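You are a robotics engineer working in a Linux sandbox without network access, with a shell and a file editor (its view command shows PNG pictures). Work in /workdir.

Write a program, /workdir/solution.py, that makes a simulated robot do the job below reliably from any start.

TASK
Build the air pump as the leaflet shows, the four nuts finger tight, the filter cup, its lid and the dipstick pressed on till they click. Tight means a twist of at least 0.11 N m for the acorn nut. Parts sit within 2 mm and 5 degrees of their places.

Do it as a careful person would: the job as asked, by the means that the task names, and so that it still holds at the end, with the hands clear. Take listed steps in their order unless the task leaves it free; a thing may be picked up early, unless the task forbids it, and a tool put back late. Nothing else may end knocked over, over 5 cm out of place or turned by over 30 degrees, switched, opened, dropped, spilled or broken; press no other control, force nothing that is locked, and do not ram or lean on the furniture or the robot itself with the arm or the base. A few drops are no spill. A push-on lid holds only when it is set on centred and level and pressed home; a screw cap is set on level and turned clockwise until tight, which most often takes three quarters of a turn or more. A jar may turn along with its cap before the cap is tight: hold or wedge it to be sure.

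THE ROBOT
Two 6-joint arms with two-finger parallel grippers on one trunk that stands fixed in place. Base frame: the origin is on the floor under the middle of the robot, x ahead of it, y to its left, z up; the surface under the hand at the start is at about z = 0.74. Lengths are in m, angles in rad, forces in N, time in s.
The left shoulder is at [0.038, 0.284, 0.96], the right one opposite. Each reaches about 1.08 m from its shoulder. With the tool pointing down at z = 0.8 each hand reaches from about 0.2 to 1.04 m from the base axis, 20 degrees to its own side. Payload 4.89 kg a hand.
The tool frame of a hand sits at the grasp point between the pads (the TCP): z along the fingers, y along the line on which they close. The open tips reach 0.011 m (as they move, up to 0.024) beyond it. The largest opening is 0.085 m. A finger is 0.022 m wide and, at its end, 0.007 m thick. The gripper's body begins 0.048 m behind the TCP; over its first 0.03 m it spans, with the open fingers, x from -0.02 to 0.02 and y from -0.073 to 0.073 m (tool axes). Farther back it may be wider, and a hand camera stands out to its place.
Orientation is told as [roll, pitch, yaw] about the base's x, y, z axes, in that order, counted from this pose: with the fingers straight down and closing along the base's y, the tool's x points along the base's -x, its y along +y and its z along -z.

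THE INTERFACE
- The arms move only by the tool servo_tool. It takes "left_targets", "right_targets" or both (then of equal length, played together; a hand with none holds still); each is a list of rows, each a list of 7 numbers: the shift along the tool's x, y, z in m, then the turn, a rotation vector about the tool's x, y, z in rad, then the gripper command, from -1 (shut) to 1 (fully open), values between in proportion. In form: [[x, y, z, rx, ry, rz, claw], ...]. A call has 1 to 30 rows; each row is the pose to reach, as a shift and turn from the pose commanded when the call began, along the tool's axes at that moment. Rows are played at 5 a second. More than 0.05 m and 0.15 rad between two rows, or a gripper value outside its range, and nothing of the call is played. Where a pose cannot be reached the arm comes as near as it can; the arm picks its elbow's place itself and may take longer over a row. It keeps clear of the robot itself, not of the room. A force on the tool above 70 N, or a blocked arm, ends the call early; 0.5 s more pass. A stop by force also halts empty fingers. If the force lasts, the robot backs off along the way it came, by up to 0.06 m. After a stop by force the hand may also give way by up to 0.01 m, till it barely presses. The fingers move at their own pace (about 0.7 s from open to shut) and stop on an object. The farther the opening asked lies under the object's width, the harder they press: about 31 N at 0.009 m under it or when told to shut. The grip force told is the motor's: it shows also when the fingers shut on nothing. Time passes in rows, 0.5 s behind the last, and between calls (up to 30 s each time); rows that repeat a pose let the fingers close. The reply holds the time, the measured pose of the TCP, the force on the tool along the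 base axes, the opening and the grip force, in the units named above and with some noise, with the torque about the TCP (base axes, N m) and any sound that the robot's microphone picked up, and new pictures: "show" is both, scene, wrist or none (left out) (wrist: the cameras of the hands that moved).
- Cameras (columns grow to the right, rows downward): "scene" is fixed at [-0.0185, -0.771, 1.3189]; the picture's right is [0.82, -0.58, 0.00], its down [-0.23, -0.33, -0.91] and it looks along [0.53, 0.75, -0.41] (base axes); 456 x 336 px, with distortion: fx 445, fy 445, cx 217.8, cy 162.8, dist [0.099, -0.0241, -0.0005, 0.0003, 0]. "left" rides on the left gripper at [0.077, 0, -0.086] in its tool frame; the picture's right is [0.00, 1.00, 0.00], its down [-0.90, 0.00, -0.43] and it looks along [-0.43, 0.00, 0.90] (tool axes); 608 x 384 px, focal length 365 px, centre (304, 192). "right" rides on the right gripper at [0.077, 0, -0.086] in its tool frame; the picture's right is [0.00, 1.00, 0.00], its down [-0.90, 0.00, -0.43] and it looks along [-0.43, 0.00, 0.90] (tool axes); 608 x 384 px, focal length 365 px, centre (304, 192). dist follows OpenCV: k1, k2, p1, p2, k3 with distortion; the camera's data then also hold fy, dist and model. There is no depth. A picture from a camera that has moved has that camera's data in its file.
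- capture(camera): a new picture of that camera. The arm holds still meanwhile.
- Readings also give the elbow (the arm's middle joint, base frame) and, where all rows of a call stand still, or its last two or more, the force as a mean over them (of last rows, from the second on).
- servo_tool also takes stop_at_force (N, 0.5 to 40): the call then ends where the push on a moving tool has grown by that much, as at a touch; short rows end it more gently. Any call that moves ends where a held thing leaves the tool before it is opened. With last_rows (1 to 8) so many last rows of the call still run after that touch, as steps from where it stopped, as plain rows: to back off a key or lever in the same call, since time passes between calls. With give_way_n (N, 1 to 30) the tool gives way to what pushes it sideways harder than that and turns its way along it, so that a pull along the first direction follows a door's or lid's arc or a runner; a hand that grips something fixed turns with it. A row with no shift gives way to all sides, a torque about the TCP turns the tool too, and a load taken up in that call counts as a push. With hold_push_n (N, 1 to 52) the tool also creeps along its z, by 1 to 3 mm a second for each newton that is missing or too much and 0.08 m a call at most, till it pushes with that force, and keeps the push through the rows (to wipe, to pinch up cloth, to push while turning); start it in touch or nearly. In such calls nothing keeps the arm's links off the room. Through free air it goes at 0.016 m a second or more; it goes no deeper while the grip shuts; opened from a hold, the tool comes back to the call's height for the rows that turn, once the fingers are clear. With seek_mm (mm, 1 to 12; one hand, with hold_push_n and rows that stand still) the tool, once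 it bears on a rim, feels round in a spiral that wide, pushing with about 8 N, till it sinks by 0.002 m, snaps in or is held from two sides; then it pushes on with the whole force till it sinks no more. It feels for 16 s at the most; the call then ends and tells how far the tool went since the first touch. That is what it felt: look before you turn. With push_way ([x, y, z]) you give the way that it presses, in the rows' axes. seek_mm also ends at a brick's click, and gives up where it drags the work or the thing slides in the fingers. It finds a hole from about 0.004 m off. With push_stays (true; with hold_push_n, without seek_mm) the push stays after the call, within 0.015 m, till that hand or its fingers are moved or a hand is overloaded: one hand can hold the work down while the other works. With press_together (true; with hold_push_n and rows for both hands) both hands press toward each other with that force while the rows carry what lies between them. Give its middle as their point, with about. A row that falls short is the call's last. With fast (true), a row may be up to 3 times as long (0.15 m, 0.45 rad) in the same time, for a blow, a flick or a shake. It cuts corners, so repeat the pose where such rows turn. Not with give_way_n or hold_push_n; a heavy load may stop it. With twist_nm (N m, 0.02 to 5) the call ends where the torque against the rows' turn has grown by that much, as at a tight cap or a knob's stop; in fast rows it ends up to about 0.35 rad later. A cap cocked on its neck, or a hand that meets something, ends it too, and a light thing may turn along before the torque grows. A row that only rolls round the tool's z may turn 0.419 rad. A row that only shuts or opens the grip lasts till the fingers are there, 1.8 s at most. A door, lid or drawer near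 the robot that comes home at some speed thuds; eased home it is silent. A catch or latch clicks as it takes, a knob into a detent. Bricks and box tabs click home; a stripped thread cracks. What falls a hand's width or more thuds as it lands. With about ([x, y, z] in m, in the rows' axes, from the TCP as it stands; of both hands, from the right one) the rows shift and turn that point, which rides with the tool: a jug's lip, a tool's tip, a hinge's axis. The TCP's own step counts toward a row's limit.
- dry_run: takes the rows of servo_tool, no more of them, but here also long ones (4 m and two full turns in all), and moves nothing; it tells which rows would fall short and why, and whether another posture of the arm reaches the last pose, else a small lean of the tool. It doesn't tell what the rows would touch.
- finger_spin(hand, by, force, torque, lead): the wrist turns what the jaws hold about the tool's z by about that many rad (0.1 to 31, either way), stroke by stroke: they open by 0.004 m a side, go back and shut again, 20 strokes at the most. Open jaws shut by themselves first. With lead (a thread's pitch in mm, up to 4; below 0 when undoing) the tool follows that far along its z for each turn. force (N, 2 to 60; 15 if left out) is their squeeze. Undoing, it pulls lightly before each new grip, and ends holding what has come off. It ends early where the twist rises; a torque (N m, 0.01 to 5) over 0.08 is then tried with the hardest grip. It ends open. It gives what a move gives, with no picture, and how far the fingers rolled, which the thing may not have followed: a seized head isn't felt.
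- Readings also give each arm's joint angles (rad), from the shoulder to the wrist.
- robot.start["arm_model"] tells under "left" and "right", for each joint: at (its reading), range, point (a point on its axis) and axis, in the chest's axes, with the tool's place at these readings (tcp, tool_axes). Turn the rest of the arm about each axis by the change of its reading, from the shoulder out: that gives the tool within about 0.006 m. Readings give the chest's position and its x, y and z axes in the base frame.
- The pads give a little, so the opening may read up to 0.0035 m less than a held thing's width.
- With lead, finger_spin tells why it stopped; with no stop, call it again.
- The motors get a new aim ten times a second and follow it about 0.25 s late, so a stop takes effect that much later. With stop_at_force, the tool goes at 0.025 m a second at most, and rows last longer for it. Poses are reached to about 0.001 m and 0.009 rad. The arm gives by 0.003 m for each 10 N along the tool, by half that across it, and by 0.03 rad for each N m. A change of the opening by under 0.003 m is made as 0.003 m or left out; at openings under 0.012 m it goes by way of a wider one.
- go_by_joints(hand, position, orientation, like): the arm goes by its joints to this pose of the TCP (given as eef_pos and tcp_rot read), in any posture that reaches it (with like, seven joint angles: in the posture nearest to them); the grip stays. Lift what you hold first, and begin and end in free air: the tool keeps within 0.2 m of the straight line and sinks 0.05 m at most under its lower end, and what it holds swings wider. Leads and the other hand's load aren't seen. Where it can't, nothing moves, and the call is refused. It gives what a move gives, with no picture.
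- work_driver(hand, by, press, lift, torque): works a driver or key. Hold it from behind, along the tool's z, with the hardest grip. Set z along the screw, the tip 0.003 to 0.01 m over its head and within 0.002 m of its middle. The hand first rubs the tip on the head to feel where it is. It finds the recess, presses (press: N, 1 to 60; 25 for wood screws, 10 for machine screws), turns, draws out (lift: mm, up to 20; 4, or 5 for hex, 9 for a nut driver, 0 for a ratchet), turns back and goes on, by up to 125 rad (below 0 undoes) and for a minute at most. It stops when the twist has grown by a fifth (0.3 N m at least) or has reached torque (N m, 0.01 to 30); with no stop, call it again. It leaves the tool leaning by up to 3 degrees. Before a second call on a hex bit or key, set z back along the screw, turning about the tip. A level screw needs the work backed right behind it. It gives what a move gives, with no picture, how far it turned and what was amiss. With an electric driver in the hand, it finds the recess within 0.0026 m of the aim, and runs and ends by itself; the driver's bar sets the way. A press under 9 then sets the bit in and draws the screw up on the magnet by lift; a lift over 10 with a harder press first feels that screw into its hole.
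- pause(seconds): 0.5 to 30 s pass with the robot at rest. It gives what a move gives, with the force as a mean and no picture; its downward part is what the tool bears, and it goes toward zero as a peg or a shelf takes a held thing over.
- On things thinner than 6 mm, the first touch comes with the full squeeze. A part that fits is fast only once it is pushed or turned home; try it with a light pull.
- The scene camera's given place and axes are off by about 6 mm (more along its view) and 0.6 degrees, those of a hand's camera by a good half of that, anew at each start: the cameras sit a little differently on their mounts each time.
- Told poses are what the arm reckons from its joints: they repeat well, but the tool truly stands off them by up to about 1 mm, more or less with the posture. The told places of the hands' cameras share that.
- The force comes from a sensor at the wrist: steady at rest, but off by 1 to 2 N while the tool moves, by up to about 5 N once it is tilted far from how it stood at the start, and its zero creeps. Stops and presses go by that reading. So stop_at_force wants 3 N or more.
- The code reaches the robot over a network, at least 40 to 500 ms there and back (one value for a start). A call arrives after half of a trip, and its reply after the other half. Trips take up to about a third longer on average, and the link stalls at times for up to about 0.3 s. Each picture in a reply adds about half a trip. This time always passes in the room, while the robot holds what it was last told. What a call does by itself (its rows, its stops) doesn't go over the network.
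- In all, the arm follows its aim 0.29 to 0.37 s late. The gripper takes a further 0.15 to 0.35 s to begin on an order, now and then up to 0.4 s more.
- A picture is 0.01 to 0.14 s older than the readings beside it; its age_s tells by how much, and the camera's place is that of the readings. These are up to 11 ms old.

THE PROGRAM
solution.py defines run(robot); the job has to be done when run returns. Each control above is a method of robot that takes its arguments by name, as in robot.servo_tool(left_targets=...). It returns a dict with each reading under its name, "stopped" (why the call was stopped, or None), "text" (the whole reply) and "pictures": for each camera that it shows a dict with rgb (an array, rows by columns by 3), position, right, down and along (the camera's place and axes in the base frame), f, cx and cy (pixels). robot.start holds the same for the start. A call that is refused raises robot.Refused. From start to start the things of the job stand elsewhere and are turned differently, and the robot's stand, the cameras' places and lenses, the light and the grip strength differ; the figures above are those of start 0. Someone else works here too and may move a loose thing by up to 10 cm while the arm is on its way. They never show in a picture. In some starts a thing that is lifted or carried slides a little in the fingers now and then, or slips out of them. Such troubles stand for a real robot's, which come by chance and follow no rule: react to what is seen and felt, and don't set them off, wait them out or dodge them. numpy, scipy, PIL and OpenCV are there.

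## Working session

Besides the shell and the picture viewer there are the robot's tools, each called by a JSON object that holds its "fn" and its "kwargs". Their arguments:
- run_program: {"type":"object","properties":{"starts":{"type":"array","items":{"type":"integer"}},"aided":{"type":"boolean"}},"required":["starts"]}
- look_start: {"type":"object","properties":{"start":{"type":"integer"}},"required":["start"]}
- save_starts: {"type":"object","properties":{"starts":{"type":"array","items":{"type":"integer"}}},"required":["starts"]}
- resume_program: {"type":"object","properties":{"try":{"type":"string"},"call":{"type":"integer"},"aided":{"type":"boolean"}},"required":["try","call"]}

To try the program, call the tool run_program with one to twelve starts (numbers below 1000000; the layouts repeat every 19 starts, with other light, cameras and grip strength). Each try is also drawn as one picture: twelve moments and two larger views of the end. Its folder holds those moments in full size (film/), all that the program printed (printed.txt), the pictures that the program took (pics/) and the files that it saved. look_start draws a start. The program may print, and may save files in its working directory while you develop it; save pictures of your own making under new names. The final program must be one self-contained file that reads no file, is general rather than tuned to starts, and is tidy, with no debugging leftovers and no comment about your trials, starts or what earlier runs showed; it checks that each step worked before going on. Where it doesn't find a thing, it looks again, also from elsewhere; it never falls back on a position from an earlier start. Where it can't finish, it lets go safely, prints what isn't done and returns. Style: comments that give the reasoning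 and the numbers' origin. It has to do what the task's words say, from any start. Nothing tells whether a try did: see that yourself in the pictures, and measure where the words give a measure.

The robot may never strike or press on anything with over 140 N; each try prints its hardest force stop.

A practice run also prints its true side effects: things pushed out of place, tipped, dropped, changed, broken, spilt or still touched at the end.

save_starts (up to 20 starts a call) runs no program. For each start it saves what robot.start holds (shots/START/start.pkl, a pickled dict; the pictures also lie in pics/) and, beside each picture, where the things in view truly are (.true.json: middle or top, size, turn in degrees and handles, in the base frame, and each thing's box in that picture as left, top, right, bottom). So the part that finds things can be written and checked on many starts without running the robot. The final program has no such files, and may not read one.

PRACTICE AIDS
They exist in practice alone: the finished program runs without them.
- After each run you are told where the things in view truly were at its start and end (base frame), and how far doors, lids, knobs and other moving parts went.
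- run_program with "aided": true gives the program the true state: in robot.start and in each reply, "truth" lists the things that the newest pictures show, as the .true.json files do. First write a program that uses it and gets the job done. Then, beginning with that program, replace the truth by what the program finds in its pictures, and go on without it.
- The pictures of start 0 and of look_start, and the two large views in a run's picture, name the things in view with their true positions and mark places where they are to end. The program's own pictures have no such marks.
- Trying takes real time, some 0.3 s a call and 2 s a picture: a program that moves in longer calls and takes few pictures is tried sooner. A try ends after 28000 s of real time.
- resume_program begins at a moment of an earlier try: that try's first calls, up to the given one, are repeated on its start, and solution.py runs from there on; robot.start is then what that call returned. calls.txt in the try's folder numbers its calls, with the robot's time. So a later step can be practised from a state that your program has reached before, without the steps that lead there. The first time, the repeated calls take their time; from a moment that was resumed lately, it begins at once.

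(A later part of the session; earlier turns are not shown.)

```bash
cd /workdir && cat src/c_vision.py
```

```text
# ---------------------------------------------------------------------------------------------
# Seeing. Things are measured by fitting the edges of their shapes to the edges in pictures.
# ---------------------------------------------------------------------------------------------
def ring(diameter, z, x=0.0, y=0.0, corners=24):
    """A level circle, or a regular polygon; in mm like all outlines."""
    angles = np.arange(corners) * 2 * np.pi / corners
    return np.c_[x + diameter / 2 * np.cos(angles), y + diameter / 2 * np.sin(angles), np.full(corners, z)]


def slab(width, length, rounding, z, x=0.0, y=0.0):
    """A level rectangle with rounded corners."""
    points = []
    for quarter, (right, ahead) in enumerate([(1, 1), (-1, 1), (-1, -1), (1, -1)]):
        for angle in (quarter + np.linspace(0, 1, 4)) * np.pi / 2:
            points.append((x + right * (width / 2 - rounding) + rounding * np.cos(angle),
                           y + ahead * (length / 2 - rounding) + rounding * np.sin(angle), z))
    return np.array(points)


def prism(outline, top):
    return np.vstack([outline, np.c_[outline[:, :2], np.full(len(outline), top)]])


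def lathe(*steps, x=0.0, y=0.0):
    """A round body from pairs of diameter and height."""
    return np.vstack([ring(diameter, z, x, y) for diameter, z in steps])


class Shape:
    """Convex bodies, whose outlines show, and rims drawn on them.

    `holes` are rims that have another colour inside; `screens` are bodies that only hide.
    """

    def __init__(self, bodies, rims=(), holes=(), screens=()):
        self.bodies = [np.array(body, float) * MM for body in bodies]
        self.holes = [np.array(hole, float) * MM for hole in holes]
        self.rims = [np.array(rim, float) * MM for rim in rims] + self.holes
        self.planes = [np.unique(ConvexHull(body).equations.round(6), axis=0)
                       for body in self.bodies + [np.array(body, float) * MM for body in screens]]
        self.corners = np.vstack(self.bodies + self.rims)

    def hides(self, eye, points, margin=0.25 * MM):
        """Which points lie behind or in a body that is shrunk by `margin`; all in the shape's frame."""
        hidden = np.zeros(len(points), bool)
        for planes in self.planes:
            start = points @ planes[:, :3].T + planes[:, 3] + margin
            rate = planes[:, :3] @ eye + planes[:, 3] + margin - start
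            crossing = -start / np.where(np.abs(rate) < 1e-9, 1e-9, rate)
            enter = np.where(rate < -1e-9, crossing, 0).max(1, initial=0)
            leave = np.where(rate > -1e-9, crossing, 1).min(1, initial=1)
            hidden |= enter < leave
        return hidden

    def edges(self, view, frame, spacing=2.0):
        """Points on the edges that face the camera, `spacing` pixels apart, and their directions."""
        loops = list(self.rims)
        for body in self.bodies:
            pixels = view.pixels(apply(frame, body)).astype(np.float32)
            loops.append(body[cv2.convexHull(pixels, returnPoints=False)[:, 0]])
        points, directions = [], []
        for loop in loops:
            loop = np.vstack([loop, loop[:1]])
            run = np.r_[0, np.cumsum(np.linalg.norm(np.diff(view.pixels(apply(frame, loop)), axis=0), axis=1))]
            count = int(np.clip(run[-1] / spacing, 6, 300))
            place = np.interp((np.arange(count) + 0.5) / count * run[-1], run, np.arange(len(loop)))
            side = np.minimum(place.astype(int), len(loop) - 2)
            directions.append(loop[side + 1] - loop[side])
            points.append(loop[side] + (place - side)[:, None] * directions[-1])
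        points, directions = np.vstack(points), unit(np.vstack(directions))
        shown = ~self.hides(apply(inverse(frame), view.eye), points)
        return apply(frame, points[shown]), directions[shown] @ frame[:3, :3].T


def sample(image, pixels):
    """The image's values at fractional pixels, an array of any shape that ends in (column, row)."""
    grid = pixels.astype(np.float32).reshape(len(pixels), -1, 2)
    values = cv2.remap(image, grid, None, cv2.INTER_LINEAR, borderMode=cv2.BORDER_CONSTANT)
    return values.reshape(pixels.shape[:-1] + image.shape[2:])


# Ranges of hue (degrees, -60 to 300), saturation and brightness, with the bench top as grey 1.
PAINTS = {
    "green": ((130, 175), (0.2, 1), (0.3, 9)),
    "red": ((-12, 7), (0.4, 1), (0.15, 9)),
    "orange": ((6, 18), (0.58, 1), (0.4, 9)),
    "copper": ((15, 33), (0.48, 1), (0.3, 9)),          # the board's wood has its hue, but is paler
    "wood": ((14, 32), (0.25, 0.52), (0.3, 9)),
    "brass": ((30, 65), (0.36, 1), (0.15, 9)),          # also the yellow of element and dipstick
    "blue": ((195, 240), (0.5, 1), (0.2, 9)),
    "pump blue": ((203, 230), (0.25, 0.7), (0.2, 1.2)),
    "black": ((-60, 300), (0, 0.35), (0, 0.48)),
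    "dark grey": ((-60, 300), (0, 0.25), (0.2, 0.62)),
    "glint": ((-60, 300), (0, 0.5), (1.5, 9)),          # a shiny face that mirrors the lamp
    "metal": ((-60, 300), (0, 0.27), (0.52, 9)),
}


class View:
    """A picture with its camera's pose. `rgb` is balanced so that the bench top is a grey of 128."""

    def __init__(self, rgb, camera, focal, centre, free):
        self.rgb, self.camera, self.focal, self.centre, self.free = rgb, camera, focal, centre, free
        self.slope = [cv2.Scharr(rgb, cv2.CV_32F, dx, 1 - dx, scale=1 / 32) for dx in (1, 0)]
        # Most of a picture is plain, so the median slope is the grain; an edge has to stand out of it.
        slopes = np.linalg.norm(self.slope[0][::3, ::3], axis=2)[free[::3, ::3] > 0]
        self.faint = 2.0 + 2 * float(np.median(np.append(slopes, 1)))
        self.masks = {}

    @property
    def eye(self):
        return self.camera[:3, 3]

    def paint(self, name):
        """1 where the picture has this colour, else 0."""
        if name not in self.masks:
            hsv = cv2.cvtColor(self.rgb / 128, cv2.COLOR_RGB2HSV)
            hsv[..., 0] = (hsv[..., 0] + 60) % 360 - 60
            low, high = np.transpose(PAINTS[name])
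            self.masks[name] = ((hsv >= low) & (hsv <= high)).all(2) * self.free
        return self.masks[name]

    def outline(self, shape, frame, corner=(0, 0), size=None):
        """The shape drawn into a window of the picture: 1 in its holes, 2 on the rest of it."""
        drawing = np.zeros(self.free.shape if size is None else size[::-1], np.uint8)
        for value, loops in ((2, shape.bodies), (1, shape.holes)):
            for loop in loops:
                sixteenths = np.clip((self.pixels(apply(frame, loop)) - corner) * 16, -5e4, 5e4).astype(np.int32)
                cv2.fillConvexPoly(drawing, cv2.convexHull(sixteenths), value, shift=4)
        return drawing

    def window(self, shape, frame, paint):
        """The shape's drawing with 8 pixels round it, and the free, painted and glinting pixels there."""
        pixels = np.clip(self.pixels(apply(frame, shape.corners)), -200, 800)
        corner = np.floor(pixels.min(0)).astype(int) - 8
        size = tuple(map(int, np.ceil(pixels.max(0)) + 8 - corner))
        return self.outline(shape, frame, corner, size), *(
            cv2.warpAffine(mask, np.c_[np.eye(2), -corner], size)
            for mask in (self.free, self.paint(paint), self.paint("glint")))

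    def colouring(self, shape, frame, paint):
        """The paint's share inside a shape and in a margin round it."""
        drawing, free, painted, glint = self.window(shape, frame, paint)
        inside = cv2.erode(drawing, np.ones((3, 3))) == 2
        near, wide = (cv2.dilate(drawing, np.ones((width, width))) > 0 for width in (5, 13))
        # Glints may be of any colour, so they count little against the paint.
        counted = (free - 0.8 * glint * (1 - painted))[inside].sum()
        return painted[inside].sum() / max(counted, 1), painted[wide & ~near].sum() / max((wide & ~near).sum(), 1)

    def centred(self, shape, frame, paint):
        """The pose shifted level, so that the shape lies on the middle of its patch of paint."""
        for _ in range(2):
            drawing, free, painted, glint = self.window(shape, frame, paint)
            patch = np.argwhere((painted > 0) & (cv2.dilate(drawing, np.ones((7, 7))) > 0) | (glint * drawing > 0))
            drawn = np.argwhere(drawing * free == 2)
            if len(patch) and len(drawn):
                pixel = self.pixels(frame[:3, 3]) + (patch.mean(0) - drawn.mean(0))[::-1]
                frame = pose(self.on_level(pixel, frame[2, 3]), frame[:3, :3])
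        return frame

    def pixels(self, points):
        local = (np.asarray(points) - self.eye) @ self.camera[:3, :3]
        return self.centre + self.focal * local[..., :2] / np.maximum(local[..., 2:], 0.005)

    def on_level(self, pixels, height):
        """Where the rays through these pixels meet a level plane."""
        flat = (np.asarray(pixels, float) - self.centre) / self.focal
        rays = np.concatenate([flat, np.ones(flat.shape[:-1] + (1,))], -1) @ self.camera[:3, :3].T
        return self.eye + rays * (height - self.eye[2]) / np.minimum(rays[..., 2:], -0.05)

    def match(self, shape, frame, spread):
        """Pairs the shape's edges with the picture's, searching about twice `spread` pixels each way.

        Gives the points; how many pixels each moves across its edge per m; how many pixels off
        the picture's edge lies; and how distinct that edge is, from 0 to 1.
        """
        points, directions = shape.edges(self, frame)
        pixels = self.pixels(points)
        shown = sample(self.free, pixels) > 0.5 if len(points) else np.zeros(0, bool)
        points, directions, pixels = points[shown], directions[shown], pixels[shown]
        if not len(points):
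            return points, points, np.zeros(0), np.zeros(0)
        along = unit(self.pixels(points + 0.1 * MM * directions) - pixels)
        normal = along[:, ::-1] * (1, -1)
        reach = int(2 * spread + 2)
        offsets = np.arange(-reach, reach + 1)
        grid = pixels[:, None] + offsets[:, None] * normal[:, None]
        dx, dy = (sample(slope, grid) for slope in self.slope)
        power = ((dx * normal[:, 0, None, None] + dy * normal[:, 1, None, None]) ** 2).sum(2)
        # An edge that runs another way than the shape's counts for less.
        strength = np.sqrt(power) * power / ((dx ** 2 + dy ** 2).sum(2) + 1e-6)
        before, here, after = strength[:, :-2], strength[:, 1:-1], strength[:, 2:]
        peak = offsets[1:-1] + np.clip(0.5 * (after - before) / np.maximum(2 * here - before - after, 1e-6), -0.5, 0.5)
        distinct = np.where((here >= before) & (here >= after), here ** 2 / (here ** 2 + self.faint ** 2), 0)
        distinct *= sample(self.free, grid)[:, 1:-1]
        best = np.argmax(distinct * here ** 0.3 * np.exp(-0.5 * (peak / spread) ** 2), 1)
        index = np.arange(len(points)), best
        depth = (points - self.eye) @ self.camera[:3, 2]
        local = np.c_[normal * self.focal, -((pixels - self.centre) * normal).sum(1)] / depth[:, None]
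        return points, local @ self.camera[:3, :3].T, peak[index], distinct[index]

    def support(self, shape, frame):
        """The share of the shape's edges that the picture shows within a pixel."""
        _, _, off, distinct = self.match(shape, frame, 1.0)
        return float((distinct * np.exp(-0.5 * off ** 2)).sum() / max(len(off), 1))

    def scan(self, shape, frame):
        """How well the shape's edges agree with the picture's when its origin is put at each pixel.

        The outline is only slid, not drawn anew, so this serves for shifts that are small, or level
        in a view from straight above.
        """
        points, directions = shape.edges(self, frame, 1.5)
        pixels = self.pixels(points)
        along = unit(self.pixels(points + 0.1 * MM * directions) - pixels) @ (1, 1j)
        spots = np.rint(pixels - self.pixels(frame[:3, 3])).astype(int)
        low, high = np.minimum(spots.min(0), 0), np.maximum(spots.max(0), 0)
        stencil = np.zeros((high - low + 1)[::-1], complex)
        np.add.at(stencil, tuple((spots - low).T[::-1]), -along ** 2 / len(spots))
        return sum(cv2.filter2D(field, -1, part.astype(np.float32), anchor=tuple(map(int, -low)),
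                                borderType=cv2.BORDER_CONSTANT)
                   for field, part in zip(self.grain, (stencil.real, stencil.imag)))

    def grain(self):
        """The edges' directions as cosine and sine of twice their angle, so that the sign drops out."""
        dx, dy = self.slope
        scale = self.free / ((dx ** 2 + dy ** 2).sum(2) + 2 * self.faint ** 2)
        return [cv2.GaussianBlur(part * scale, (0, 0), 0.8) for part in ((dx ** 2 - dy ** 2).sum(2), 2 * (dx * dy).sum(2))]

    def slide(self, shape, frame, reach):
        """The best agreement within `reach` pixels of where the origin shows, and its pixel."""
        scores = self.scan(shape, frame)
        rows, columns = np.indices(scores.shape)
        column, row = self.pixels(frame[:3, 3])
        scores[np.hypot(rows - row, columns - column) > reach] = -1
        return scores.max(), np.array(np.unravel_index(np.argmax(scores), scores.shape)[::-1], float)


class HandView(View):
    """A hand camera's picture, with the tool pose and the opening at which it was taken."""

    def __init__(self, picture, position, gap, mount):
        # The camera's axes are told more steadily than the tool's angles, so they give the turn.
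        left, _, right = np.linalg.svd(np.c_[picture["right"], picture["down"], picture["along"]])
        self.tool, self.gap = pose(position, left @ right @ CAMERA_MOUNT[:3, :3].T), gap
        rgb = cv2.GaussianBlur(picture["rgb"].astype(np.float32), (0, 0), 0.7)
        logs = np.log(rgb[::4, ::4].reshape(-1, 3) + 4)
        grey = (np.ptp(logs, axis=1) < 0.3) & (logs.mean(1) > np.log(60))
        if grey.any():
            rgb *= 128 / np.exp(np.median(logs[grey], 0))
        free = np.pad(np.ones(np.subtract(rgb.shape[:2], 6), np.float32), 3)
        centre = np.array([picture["cx"], picture["cy"]]) - 0.5          # pixels count from their middles
        super().__init__(rgb, self.tool @ mount, picture["f"], centre, free)

    def mask_fingers(self):
        drawing = self.outline(finger_shape(self.gap, whole=True), self.tool)
        self.free = self.free * (cv2.dilate(drawing, np.ones((5, 5))) == 0)
        self.masks.clear()
        return self


def finger_shape(gap, whole=False):
    """The two pads in the tool frame; `whole` adds what carries them."""
    def box(x, y, z):
        return np.array(list(itertools.product(x, y, z)), float)

    tip = [(side * (7.6 + 3 * np.cos(angle)), -3.6 + 3 * np.sin(angle))
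           for side in (1, -1) for angle in np.linspace(0, np.pi / 2, 4)]
    bodies = [np.array([(x, y, z) for x, z in tip + [(10.6, -37.2), (-10.6, -37.2)] for y in (0.15, 7.25)])]
    if whole:
        bodies += [box((-11, 11), (0, 7.5), (-38, 0)), box((-8, 8), (7, 14), (-45, -7)),
                   np.vstack([box((-14, 14), (3, 22), (-60, -35)), box((-14, 14), (3, 45), (-60, -48))])]
    side_face = box((10.6,), (2.1, 7.25), (-37.2, -3.6))[[0, 1, 3, 2]]
    place = np.array([0, gap / 2, tip_reach(gap)]) / MM
    return Shape(*([(loop + place) * (1, side, 1) for loop in loops for side in (1, -1)]
                   for loops in (bodies, [side_face])))


FAR = 100.0         # from this high there is no perspective to speak of


def overhead(views, low, high, height, pitch):
    """The views pieced together as one from far above, true for what lies at this height."""
    x, y = np.meshgrid(np.arange(low[0], high[0], pitch), np.arange(high[1], low[1], -pitch))
    points = np.dstack([x, y, np.full(x.shape, height)])
    rgb, source, nearest = np.zeros(points.shape, np.float32), np.zeros(x.shape, np.uint8), np.full(x.shape, 9.0)
    for number, view in enumerate(views, 1):
        pixels = view.pixels(points)
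        # Each spot is taken from the view that sees it most nearly from above.
        slant = np.linalg.norm(points - view.eye, axis=2) / (view.eye[2] - height)
        take = (sample(view.free, pixels) > 0.99) & (slant < nearest)
        rgb[take], source[take], nearest[take] = sample(view.rgb, pixels)[take], number, slant[take]
    seams = cv2.morphologyEx(source, cv2.MORPH_GRADIENT, np.ones((3, 3))) > 0
    return View(rgb, pose((low[0], high[1], height + FAR), UPSIDE_DOWN), FAR / pitch, np.zeros(2),
                ((source > 0) & ~seams).astype(np.float32))


def peaks(scores, least, apart, most):
    """The pixels of a score map's highest local maxima."""
    rows, columns = np.nonzero((scores > least) & (scores >= cv2.dilate(scores, np.ones((apart, apart)))))
    found = []
    for index in np.argsort(-scores[rows, columns]):
        pixel = np.array([columns[index], rows[index]])
        if all(np.abs(pixel - other).max() > apart / 2 for other in found):
            found.append(pixel)
            if len(found) == most:
                break
    return found


def twist_rows(points, slopes, pivot):
    """How the edges move in the picture per shift and per turn about `pivot`."""
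    return np.c_[slopes, np.cross(points - pivot, slopes)]


def weigh(off, distinct, spread):
    """Edges that lie far off are likely other edges, and count for little."""
    return distinct / (1 + (off / (0.7 * spread)) ** 2) ** 2


def fit(shape, frame, views, play, spreads=(3, 2, 1.5, 1, 1), axes=UPRIGHT):
    """Moves a pose till the shape's edges lie on the pictures' edges.

    `play` tells by how much it may be off, along and about the three `axes`; 0 holds it.
    """
    freedom, moved = np.kron(np.eye(2), axes) * play, np.zeros(6)
    for spread in spreads:
        normal, pull = np.eye(6), -moved
        for view in views:
            points, slopes, off, distinct = view.match(shape, frame, spread)
            rows = twist_rows(points, slopes, frame[:3, 3]) @ freedom
            weighted = rows.T * weigh(off, distinct, spread)
            normal, pull = normal + weighted @ rows, pull + weighted @ off
        step = np.linalg.solve(normal, pull)
        moved += step
        step = freedom @ step
        frame = pose(frame[:3, 3] + step[:3], turn(*step[3:]) @ frame[:3, :3])
    return frame


def rough_mount(view):
    """The camera's place on the hand to about 1 mm, from where the open fingers show."""
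    fingers, tries = finger_shape(view.gap), []
    for depth in np.arange(-16, 17, 2) * MM:
        mount = CAMERA_MOUNT @ pose((0, 0, depth))
        view.camera = view.tool @ mount
        score, pixel = view.slide(fingers, view.tool, 60)
        shift = (view.pixels(view.tool[:3, 3]) - pixel) * inverse(mount)[2, 3] / view.focal
        tries.append((score, mount @ pose((*shift, 0))))
    return max(tries, key=lambda scored: scored[0])[1]


def calibrate(shape, frame, views, mount):
    """Fits an upright thing's pose and the camera's mount together, to the thing and the fingers."""
    play = np.array([0.01, 0.01, 0.01, 0, 0, 0.05, 0.004, 0.004, 0.004, 0.008, 0.008, 0.008])
    moved, fingers = np.zeros(12), finger_shape(views[0].gap)
    for spread in (6, 5, 4, 3, 2, 1.5, 1, 1):
        normal, pull = np.eye(12), -moved
        for view in views:
            view.camera = view.tool @ mount
            for seen, at, loose in ((shape, frame, 1), (fingers, view.tool, 0)):
                points, slopes, off, distinct = view.match(seen, at, spread)
                camera_rows = -twist_rows(points, slopes, view.eye) @ np.kron(np.eye(2), view.camera[:3, :3])
                rows = np.c_[loose * twist_rows(points, slopes, frame[:3, 3]), camera_rows] * play
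                weighted = rows.T * weigh(off, distinct, spread)
                normal, pull = normal + weighted @ rows, pull + weighted @ off
        step = np.linalg.solve(normal, pull)
        moved += step
        step *= play
        frame = pose(frame[:3, 3] + step[:3], turn(*step[3:6]) @ frame[:3, :3])
        mount = mount @ pose(step[6:9], turn(*step[9:]))
    for view in views:
        view.camera = view.tool @ mount
    return frame, mount
```

```bash
cd /workdir && cat src/d_parts.py src/e_bench.py
```

```text
# ---------------------------------------------------------------------------------------------
# The kit. A part's frame is at the middle of its underside, turned as it sits on the pump. The
# pump's frame is on the bench under the piston, with x toward the flywheel.
# ---------------------------------------------------------------------------------------------
STUDS = [(x, y) for x in (19.5, -19.5) for y in (31, -31)]
DECK, STUD_TOP, TUBE, TUBE_TOP, POCKET, SPIGOT = 84.5, 195.4, -52.3, 61.2, 11.6, 4.0
PUMP = Shape(
    [prism(slab(114, 140.2, 1, 0, x=-11.1), 6.3), lathe((109.4, 50.6), (109.4, 65.9))[:, ::-1] + (0, 0, 58.1)]
    + [lathe((7.7, DECK), (7.7, STUD_TOP - 1.3), (5.2, STUD_TOP), x=x, y=y) for x, y in STUDS],
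    rims=[slab(58.1, 82.3, 7.8, DECK), ring(32, 134.8), ring(11.9, TUBE_TOP, TUBE), ring(21.8, TUBE_TOP, TUBE)]
    + [ring(5.2, STUD_TOP, x, y) for x, y in STUDS]
    + [ring(6.5, 8.6, x, y) for x in (-56.2, 34.1) for y in (60.4, -60.4)],
    screens=[np.vstack([slab(76, 100, 14, 6), slab(76, 100, 14, 76), slab(64, 88, 10, DECK - 0.5)]),
             lathe((36, 100), (36, 134.5)), lathe((21.8, 0), (21.8, TUBE_TOP), x=TUBE)])


@dataclasses.dataclass(eq=False)
class Kind:
    name: str
    shape: Shape
    paint: str
    turns: int                  # in how many turns about its axis it is the same; 0 for a round one
    width: float                # mm between the pads, which close along its x
    waist: float                # mm: the height at which the pads take it
    depths: tuple               # mm by which the finger tips may reach past the waist, the best first
    rests: tuple = (UPRIGHT,)   # the ways it can lie
    count: int = 1
    levels: tuple = (0, 9)      # mm over the bench at which it may rest, the likeliest first
    crosswise: float = None     # mm between pads that close along its y, where that is another grip
    face: Shape = None          # the flat outline by which it is sought, if not by its colour

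    @property
    def height(self):
        return self.shape.corners[:, 2].max()

    def lying(self, rest, spot, yaw):
        """Its pose when it rests with its waist over a spot of a level surface."""
        axes = turn(z=yaw) @ rest
        waist = axes[:, 2] * self.waist * MM * (1, 1, 0)
        return pose(spot - waist - (self.shape.corners @ axes[2]).min() * UP, axes)

    def boxes(self):
        """Its bodies as ranges in mm with a rounding."""
        for body in self.shape.bodies:
            low, high = body.min(0) / MM, body.max(0) / MM
            radius = np.linalg.norm(body[:, :2] / MM - (low + high)[:2] / 2, axis=1).max()
            yield *zip(low, high), (high - low)[:2].min() / 2 if radius < 0.51 * (high - low)[:2].max() else 0


def flat(*loops):
    return Shape([], loops)


PLATE_FACE = flat(slab(58, 82, 8, 0), *(ring(9.2, 0, x, y) for x, y in STUDS))


def plate(name, paint, thickness, openings, depths, waist=None, extras=(), **more):
    """A part with the stack's outline and the four holes for the studs."""
    top = slab(58, 82, 8, thickness)
    holes = [ring(9.2, thickness, x, y) for x, y in STUDS] + [ring(size, thickness, 0, y) for size, y in openings]
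    shape = Shape([prism(slab(58, 82, 8, 0), thickness), *extras], [top] if thickness > 5 else [], holes)
    return Kind(name, shape, paint, more.pop("turns", 2), 58, thickness / 2 if waist is None else waist, depths,
                face=PLATE_FACE, **more)


def valve(name, paint):
    return Kind(name, Shape([lathe((16.7, 0), (16.7, 13.5)), lathe((5, 13.5), (5, 15.7))], [ring(16.7, 13.5)]),
                paint, 0, 16.7, 9.5, (3.5, 2), (UPRIGHT, ON_SIDE))


def nut_shape():
    foot, shoulder = ring(16.2, 0, corners=6), ring(16.2, 12.5, corners=6)
    dome = lathe((13, 12.5), *[(13 * np.cos(angle), 13.5 + 6.5 * np.sin(angle)) for angle in np.linspace(0, 1.4, 5)])
    flats = [[foot[side - 1], foot[side], shoulder[side], shoulder[side - 1]] for side in (0, 2, 4)]
    return Shape([np.vstack([foot, shoulder]), dome], flats)


NIPPLE = [lathe(*steps)[:, [0, 2, 1]] * (1, -1, 1) + (0, 0, 11.5)
          for steps in ([(14, 41), (14, 46)], [(7.5, 46), (7.5, 57.6)])]
RACKED = (21, 9, 0)         # on the board's rails, on the board, on the bench
BASE_GASKET = plate("base gasket", "green", 1.5, [(40.2, 0)], (5, 3, 0.4), levels=RACKED)
CYLINDER = plate("finned cylinder", "red", 60, [(44.6, 0)], (12, 4), waist=50, crosswise=82)
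COPPER_GASKET = plate("copper gasket", "copper", 2, [(41.2, 0)], (5, 3, 0.4), levels=RACKED)
VALVE_PLATE = plate("valve plate", "metal", 8, [(18.2, POCKET), (18.2, -POCKET)], (6, 3), levels=RACKED)
INTAKE_VALVE, OUTLET_VALVE = valve("intake valve", "blue"), valve("outlet valve", "brass")
HEAD_GASKET = plate("head gasket", "dark grey", 1.5, [(19.5, POCKET), (19.5, -POCKET)], (5, 3, 0.4), levels=RACKED)
HEAD = plate("cylinder head", "metal", 26, [], (9, 5, 2), waist=18, turns=1,
             extras=[lathe((12.2, 26), (12.2, 33.2), y=SPIGOT), *NIPPLE])
WASHER = Kind("washer", Shape([lathe((16.6, 0), (16.6, 1.6))], holes=[ring(9, 1.6)]), "metal", 0, 16.8, 0.8,
              (2.5, 0.4), count=4, levels=(19, 9, 0), face=flat(ring(16.6, 0), ring(9, 0)))
NUT = Kind("acorn nut", nut_shape(), "brass", 6, 16.2, 9.5, (6.5, 4, 2.5, 1.5), (ON_SIDE, UPRIGHT), count=4, crosswise=14)
CUP = Kind("filter cup", Shape([lathe((43, 0), (43, 10)), lathe((38.6, 10), (38.6, 18.5))], [ring(32.5, 18.5)]),
           "black", 0, 43, 6, (3, 1.5))
ELEMENT = Kind("filter element", Shape([lathe((30, 0), (30, 23))], [ring(30, 23)], [ring(13.5, 23)]),
               "brass", 0, 30, 17, (4, 2), (UPRIGHT, ON_SIDE))
LID = Kind("filter lid", Shape([lathe((44.8, 0), (44.8, 27.5), (42, 29))], [ring(42, 29)]), "orange", 0, 44.8, 18, (7, 3))
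DIPSTICK = Kind("dipstick", Shape([lathe((3.8, 0), (3.8, 38.5)), lathe((11.5, 38.5), (11.5, 46)),
                                   lathe((20, 46), (20, 63))]), "brass", 0, 20, 55, (6, 3), (ON_SIDE,))
KINDS = [BASE_GASKET, CYLINDER, COPPER_GASKET, VALVE_PLATE, INTAKE_VALVE, OUTLET_VALVE, HEAD_GASKET, HEAD,
         WASHER, NUT, CUP, ELEMENT, LID, DIPSTICK]


@dataclasses.dataclass(eq=False)
class Part:
    kind: Kind
    frame: np.ndarray
    score: float = 0.0

    @property
    def waist(self):
        return apply(self.frame, (0, 0, self.kind.waist * MM))

    def solids(self):
        return [block(self.frame, *box) for box in self.kind.boxes()]
# ---------------------------------------------------------------------------------------------
# The bench: what stands on it, and how it is found in pictures
# ---------------------------------------------------------------------------------------------
SURE = 0.45         # true parts score 0.6 to 0.95, the best false matches about 0.3


class Agreement:
    """How well a flat outline agrees with an overhead view at each spot, turned its best way."""

    def __init__(self, mosaic, face, yaws):
        self.mosaic = mosaic
        maps = np.array([mosaic.scan(face, pose(mosaic.eye - FAR * UP, turn(z=yaw))) for yaw in yaws])
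        self.scores, self.yaws = maps.max(0), np.array(yaws)[maps.argmax(0)]

    def best(self, most, weight):
        return [pose(self.mosaic.on_level((column, row), self.mosaic.eye[2] - FAR), turn(z=self.yaws[row, column]))
                for column, row in peaks(self.scores * weight, 0.12, 9, most)]


class Bench:
    def __init__(self, pump):
        self.pump = pump
        self.height = pump[2, 3]
        self.loose, self.built = [], []
        self.fixed = [block(pump, (-600, 900), (-1500, 1500), (-50, 0)),           # the bench top
                      block(pump, (-68, 46), (-70, 70), (0, 6.5)),                 # base plate
                      block(pump, (-37, 37), (-50, 50), (0, DECK), 12),            # crankcase
                      block(pump, (-12, 12), (-56, 56), (25, 60)),                 # its plugs
                      block(pump, (30, 52), (-12, 12), (46, 70)),                  # hub
                      block(pump @ pose((0, 0, 58.1 * MM), turn(y=np.pi / 2)), (-55, 55), (-55, 55), (50, 66), 55),
                      post(pump, TUBE, 0, 11, (0, TUBE_TOP)), post(pump, 0, 0, 18, (DECK, 135)),
                      *(post(pump, x, y, 4, (DECK, STUD_TOP)) for x, y in STUDS)]
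        # Until they are measured, all that may stand beside and behind the pump is kept clear of.
        self.fittings = [block(pump, (-260, 90), (-700, 520), (0, 70)), block(pump, (90, 500), (-1200, 520), (0, 280))]

    def solids(self, without=(), loose=True):
        parts = self.built + (self.loose if loose else [])
        return Solids(self.fixed + self.fittings
                      + [solid for part in parts if part not in without for solid in part.solids()])

    def spot(self, x, y, z=0.0):
        return apply(self.pump, np.array([x, y, z]) * MM)

    def local(self, point):
        return apply(inverse(self.pump), point) / MM

    def overhead(self, views, level, pitch):
        """A view from above of all that the arms can reach of the bench, true for a level in mm."""
        return overhead(views, self.spot(-260, -580), self.spot(260, 560), self.height + level * MM, pitch * MM)

    def measure_fittings(self, views):
        """Finds the plates' board, the washers' strip and the feet of the two leaflet stands."""
        mosaic = self.overhead(views, 9, 2)
        yaws = bearing(self.pump[:, 0]) + np.arange(-12, 13, 2) * DEG
        fittings = []
        for width, length in ((170, 220), (48, 250)):
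            wood = cv2.blur(mosaic.paint("wood"), (width // 2, length // 2))
            face = flat(slab(width, length, 1, 0))
            if fittings:        # the board would hold the strip's outline too
                wood[mosaic.outline(Shape([prism(slab(190, 240, 1, 0), 1)]), frame) > 0] = 0
            found = Agreement(mosaic, face, yaws).best(1, (wood / max(wood.max(), 0.3)) ** 6)
            if not found:
                return False
            frame = shifted(fit(face, found[0], [mosaic], (0.005, 0.005, 0, 0, 0, 0.02)), -9 * MM * UP)
            fittings.append(block(frame, (-width / 2, width / 2), (-length / 2, length / 2), (0, 9)))
        # The strip carries four pegs for the washers and, at its far end, a tube.
        fittings += [post(frame, 0, y, 6, (0, 18.5)) for y in (100, 50, 0, -50)] + [post(frame, 0, -100, 10.5, (0, 66))]
        mosaic = self.overhead(views, 0, 2)
        # The pump's leaflet leans back by 28 degrees. The one beside it shows its back: a thin foot
        # with two ribs, and the sheet leaning over them to 37 mm behind the foot's edge.
        foot = self.stand_foot(mosaic, 225)
        fittings.append(block(foot @ pose(axes=turn(y=28 * DEG)), (-2, 200), (-235, 235), (-30, 305)))
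        foot = self.stand_foot(mosaic, -220)
        fittings += [block(foot, (-2, 200), (-215, 215), (0, 4)), block(foot, (10, 200), (-215, 215), (0, 150)),
                     block(foot, (28, 200), (-215, 215), (0, 272))]
        # Farther to the right stands another kit.
        self.fittings = fittings + [block(self.pump, (-230, 500), (-1200, -600), (0, 120)),
                                    block(self.pump, (90, 500), (-1200, -560), (0, 280))]
        return True

    def stand_foot(self, mosaic, y):
        """The clearest long straight edge behind the row of fittings, as a pose at its middle."""
        along = np.linspace(-190, 190, 96)[:, None] * MM
        yaws = bearing(self.pump[:, 0]) + np.arange(-14, 14.1, 0.4) * DEG
        lines = np.array([along * heading(yaw + np.pi / 2) for yaw in yaws])
        feet = []
        for x in range(84, 230):
            cosine, sine = (sample(field, mosaic.pixels(self.spot(x, y) + lines)).mean(1) for field in mosaic.grain)
            scores = cosine * np.cos(2 * yaws) - sine * np.sin(2 * yaws)
            feet.append((scores.max(), pose(self.spot(x, y), turn(z=yaws[scores.argmax()]))))
        # A printed frame runs just behind the edge, so the nearest of the clear lines counts. If
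        # there is none, the stand is taken to be as near as it could stand.
        clear = 0.9 * max(0.6, *(score for score, _ in feet))
        return next((foot for score, foot in feet if score > clear), pose(self.spot(84, y), self.pump[:3, :3]))

    def good_views(self, kind, frame, views, solids):
        """The three nearest views that show most of a part."""
        low, high = kind.shape.corners.min(0), kind.shape.corners.max(0)
        probes = apply(frame, (low + high) / 2 + 0.35 * (high - low) * [(0, 0, 1), (1, 1, 1), (1, -1, 1), (-1, 1, 1), (-1, -1, 1)])
        chosen = []
        for view in sorted(views, key=lambda view: np.linalg.norm(view.eye - probes[0])):
            shown = sample(view.free, view.pixels(probes)) > 0.5
            if shown.sum() >= 4 and (shown & ~solids.hide(view.eye, probes)).sum() >= 4 and len(chosen) < 3:
                chosen.append(view)
        return chosen

    def recognise(self, views, kinds, known=()):
        """The parts of these kinds that the views show, apart from the known ones."""
        solids, maps = self.solids(loose=False), {}
        found = list(known)
        for attempt in range(3):
            wanted = [kind for kind in kinds if attempt < len(kind.levels)
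                      and sum(part.kind is kind for part in found + self.built) < kind.count]
            guesses = []
            for kind in wanted:
                level = kind.levels[attempt]
                starts = (self.by_face(kind, views, level, maps) if kind.face else
                          self.by_colour(kind, views, level, solids))
                for frames in starts:
                    x, y, _ = self.local(frames[0][:3, 3])
                    if not (-260 < x < 230 and abs(y) < 580) or any(clash(Part(kind, frames[0]), part) for part in found):
                        continue
                    seen = self.good_views(kind, frames[0], views, solids)
                    if seen:
                        first = max((locate(kind, frame, seen[:1], (4, 3, 2, 1)) for frame in frames), key=score_of)
                        if first.score > 0.3:
                            guesses.append(locate(kind, first.frame, seen))
            for part in sorted(guesses, key=score_of, reverse=True):
                if (part.score > SURE and not any(clash(part, other) for other in found + self.built)
                        and sum(other.kind is part.kind for other in found + self.built) < part.kind.count):
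                    found.append(part)
        return found[len(known):]

    def by_face(self, kind, views, level, maps):
        """Lists of likely poses, one for each spot where the kind's flat outline seems to be."""
        pitch = 2 if kind.width > 30 else 1
        top = 6 * round((level + kind.shape.bodies[0][:, 2].max() / MM) / 6)
        if (kind.face, top) not in maps:
            yaws = np.arange(0, np.pi, 6 * DEG) if kind.turns else [0.0]
            maps[kind.face, top] = Agreement(self.overhead(views, top, pitch), kind.face, yaws)
        agreement = maps[kind.face, top]
        coloured = cv2.blur(agreement.mosaic.paint(kind.paint), (int(kind.width / pitch),) * 2)
        for frame in agreement.best(3 + kind.count, np.minimum(1, 2.5 * coloured)):
            frame[2, 3] = self.height + level * MM
            # The head may point either way, and a plate that slid off its rails lies aslant.
            others = ([turn(z=np.pi)] if kind.turns == 1 else
                      [turn(y=20 * DEG), turn(y=-20 * DEG)] if kind.levels is RACKED else [])
            yield [frame] + [frame @ pose(axes=axes) for axes in others]

    def by_colour(self, kind, views, level, solids):
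        """Lists of likely poses, one for each patch of the kind's colour that is thick enough."""
        patches, level = [], self.height + level * MM
        for view in sorted(views, key=lambda view: view.eye[2]):
            size = kind.width * MM * view.focal / (view.eye[2] - level)
            for pixel in peaks(cv2.GaussianBlur(view.paint(kind.paint), (0, 0), size / 3), 0.4, int(size), 12):
                spot = view.on_level(pixel, level + 10 * MM)
                patches.append((np.linalg.norm(spot - view.eye), spot - 10 * MM * UP, view))
        taken = []
        for _, spot, view in sorted(patches, key=lambda patch: patch[0]):
            if any(np.linalg.norm(spot - other) < 8 * MM for other in taken):
                continue
            taken.append(spot)
            if solids.distances(spot[None] + 12 * MM * UP).min() < 0 or solids.hide(view.eye, spot + 12 * MM * UP)[0]:
                continue
            frames = [kind.lying(rest, spot, yaw) for rest in kind.rests for yaw in
                      (np.arange(0, 360, 20) if rest is ON_SIDE else (0, 30) if kind.turns else (0,)) * np.array(DEG)]
            frames = [view.centred(kind.shape, frame, kind.paint) for frame in frames]
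            colourings = [view.colouring(kind.shape, frame, kind.paint) for frame in frames]
            merits = np.array([inside - around for inside, around in colourings])
            best = [frames[index] for index in np.argsort(-merits)[:5] if merits[index] > max(0.3, merits.max() - 0.15)]
            if best:
                yield best


def judge(kind, frame, views):
    """From 0 to 1: how well the views bear out a part's edges and colour."""
    scores = []
    for view in views:
        inside, around = view.colouring(kind.shape, frame, kind.paint)
        # A small part would also fit inside a larger one of its colour, but not with a clear margin.
        scores.append(view.support(kind.shape, frame) * min(1, inside / 0.75) * (1 if kind.face else 1 - around))
    return float(np.mean(scores))


def locate(kind, frame, views, spreads=(4, 3, 2, 1.5, 1, 1)):
    """A resting part, fitted to the views from a pose near the true one."""
    rise, slant = (0.004 if kind.face or len(views) > 1 else 0.0005), (0.1 if kind.levels is RACKED else 0)
    spin = 0.3 if kind.turns or frame[2, 2] < 0.5 else 0
    frame = fit(kind.shape, frame, views, (0.01, 0.01, rise, slant, slant, spin), spreads)
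    return Part(kind, frame, judge(kind, frame, views))


def score_of(part):
    return part.score


def clash(part, other):
    """Whether two findings are of one thing, as they lie in each other."""
    return any(Solids(a.solids()).distances(b.waist[None]).min() < 3 * MM for a, b in ((part, other), (other, part)))
```

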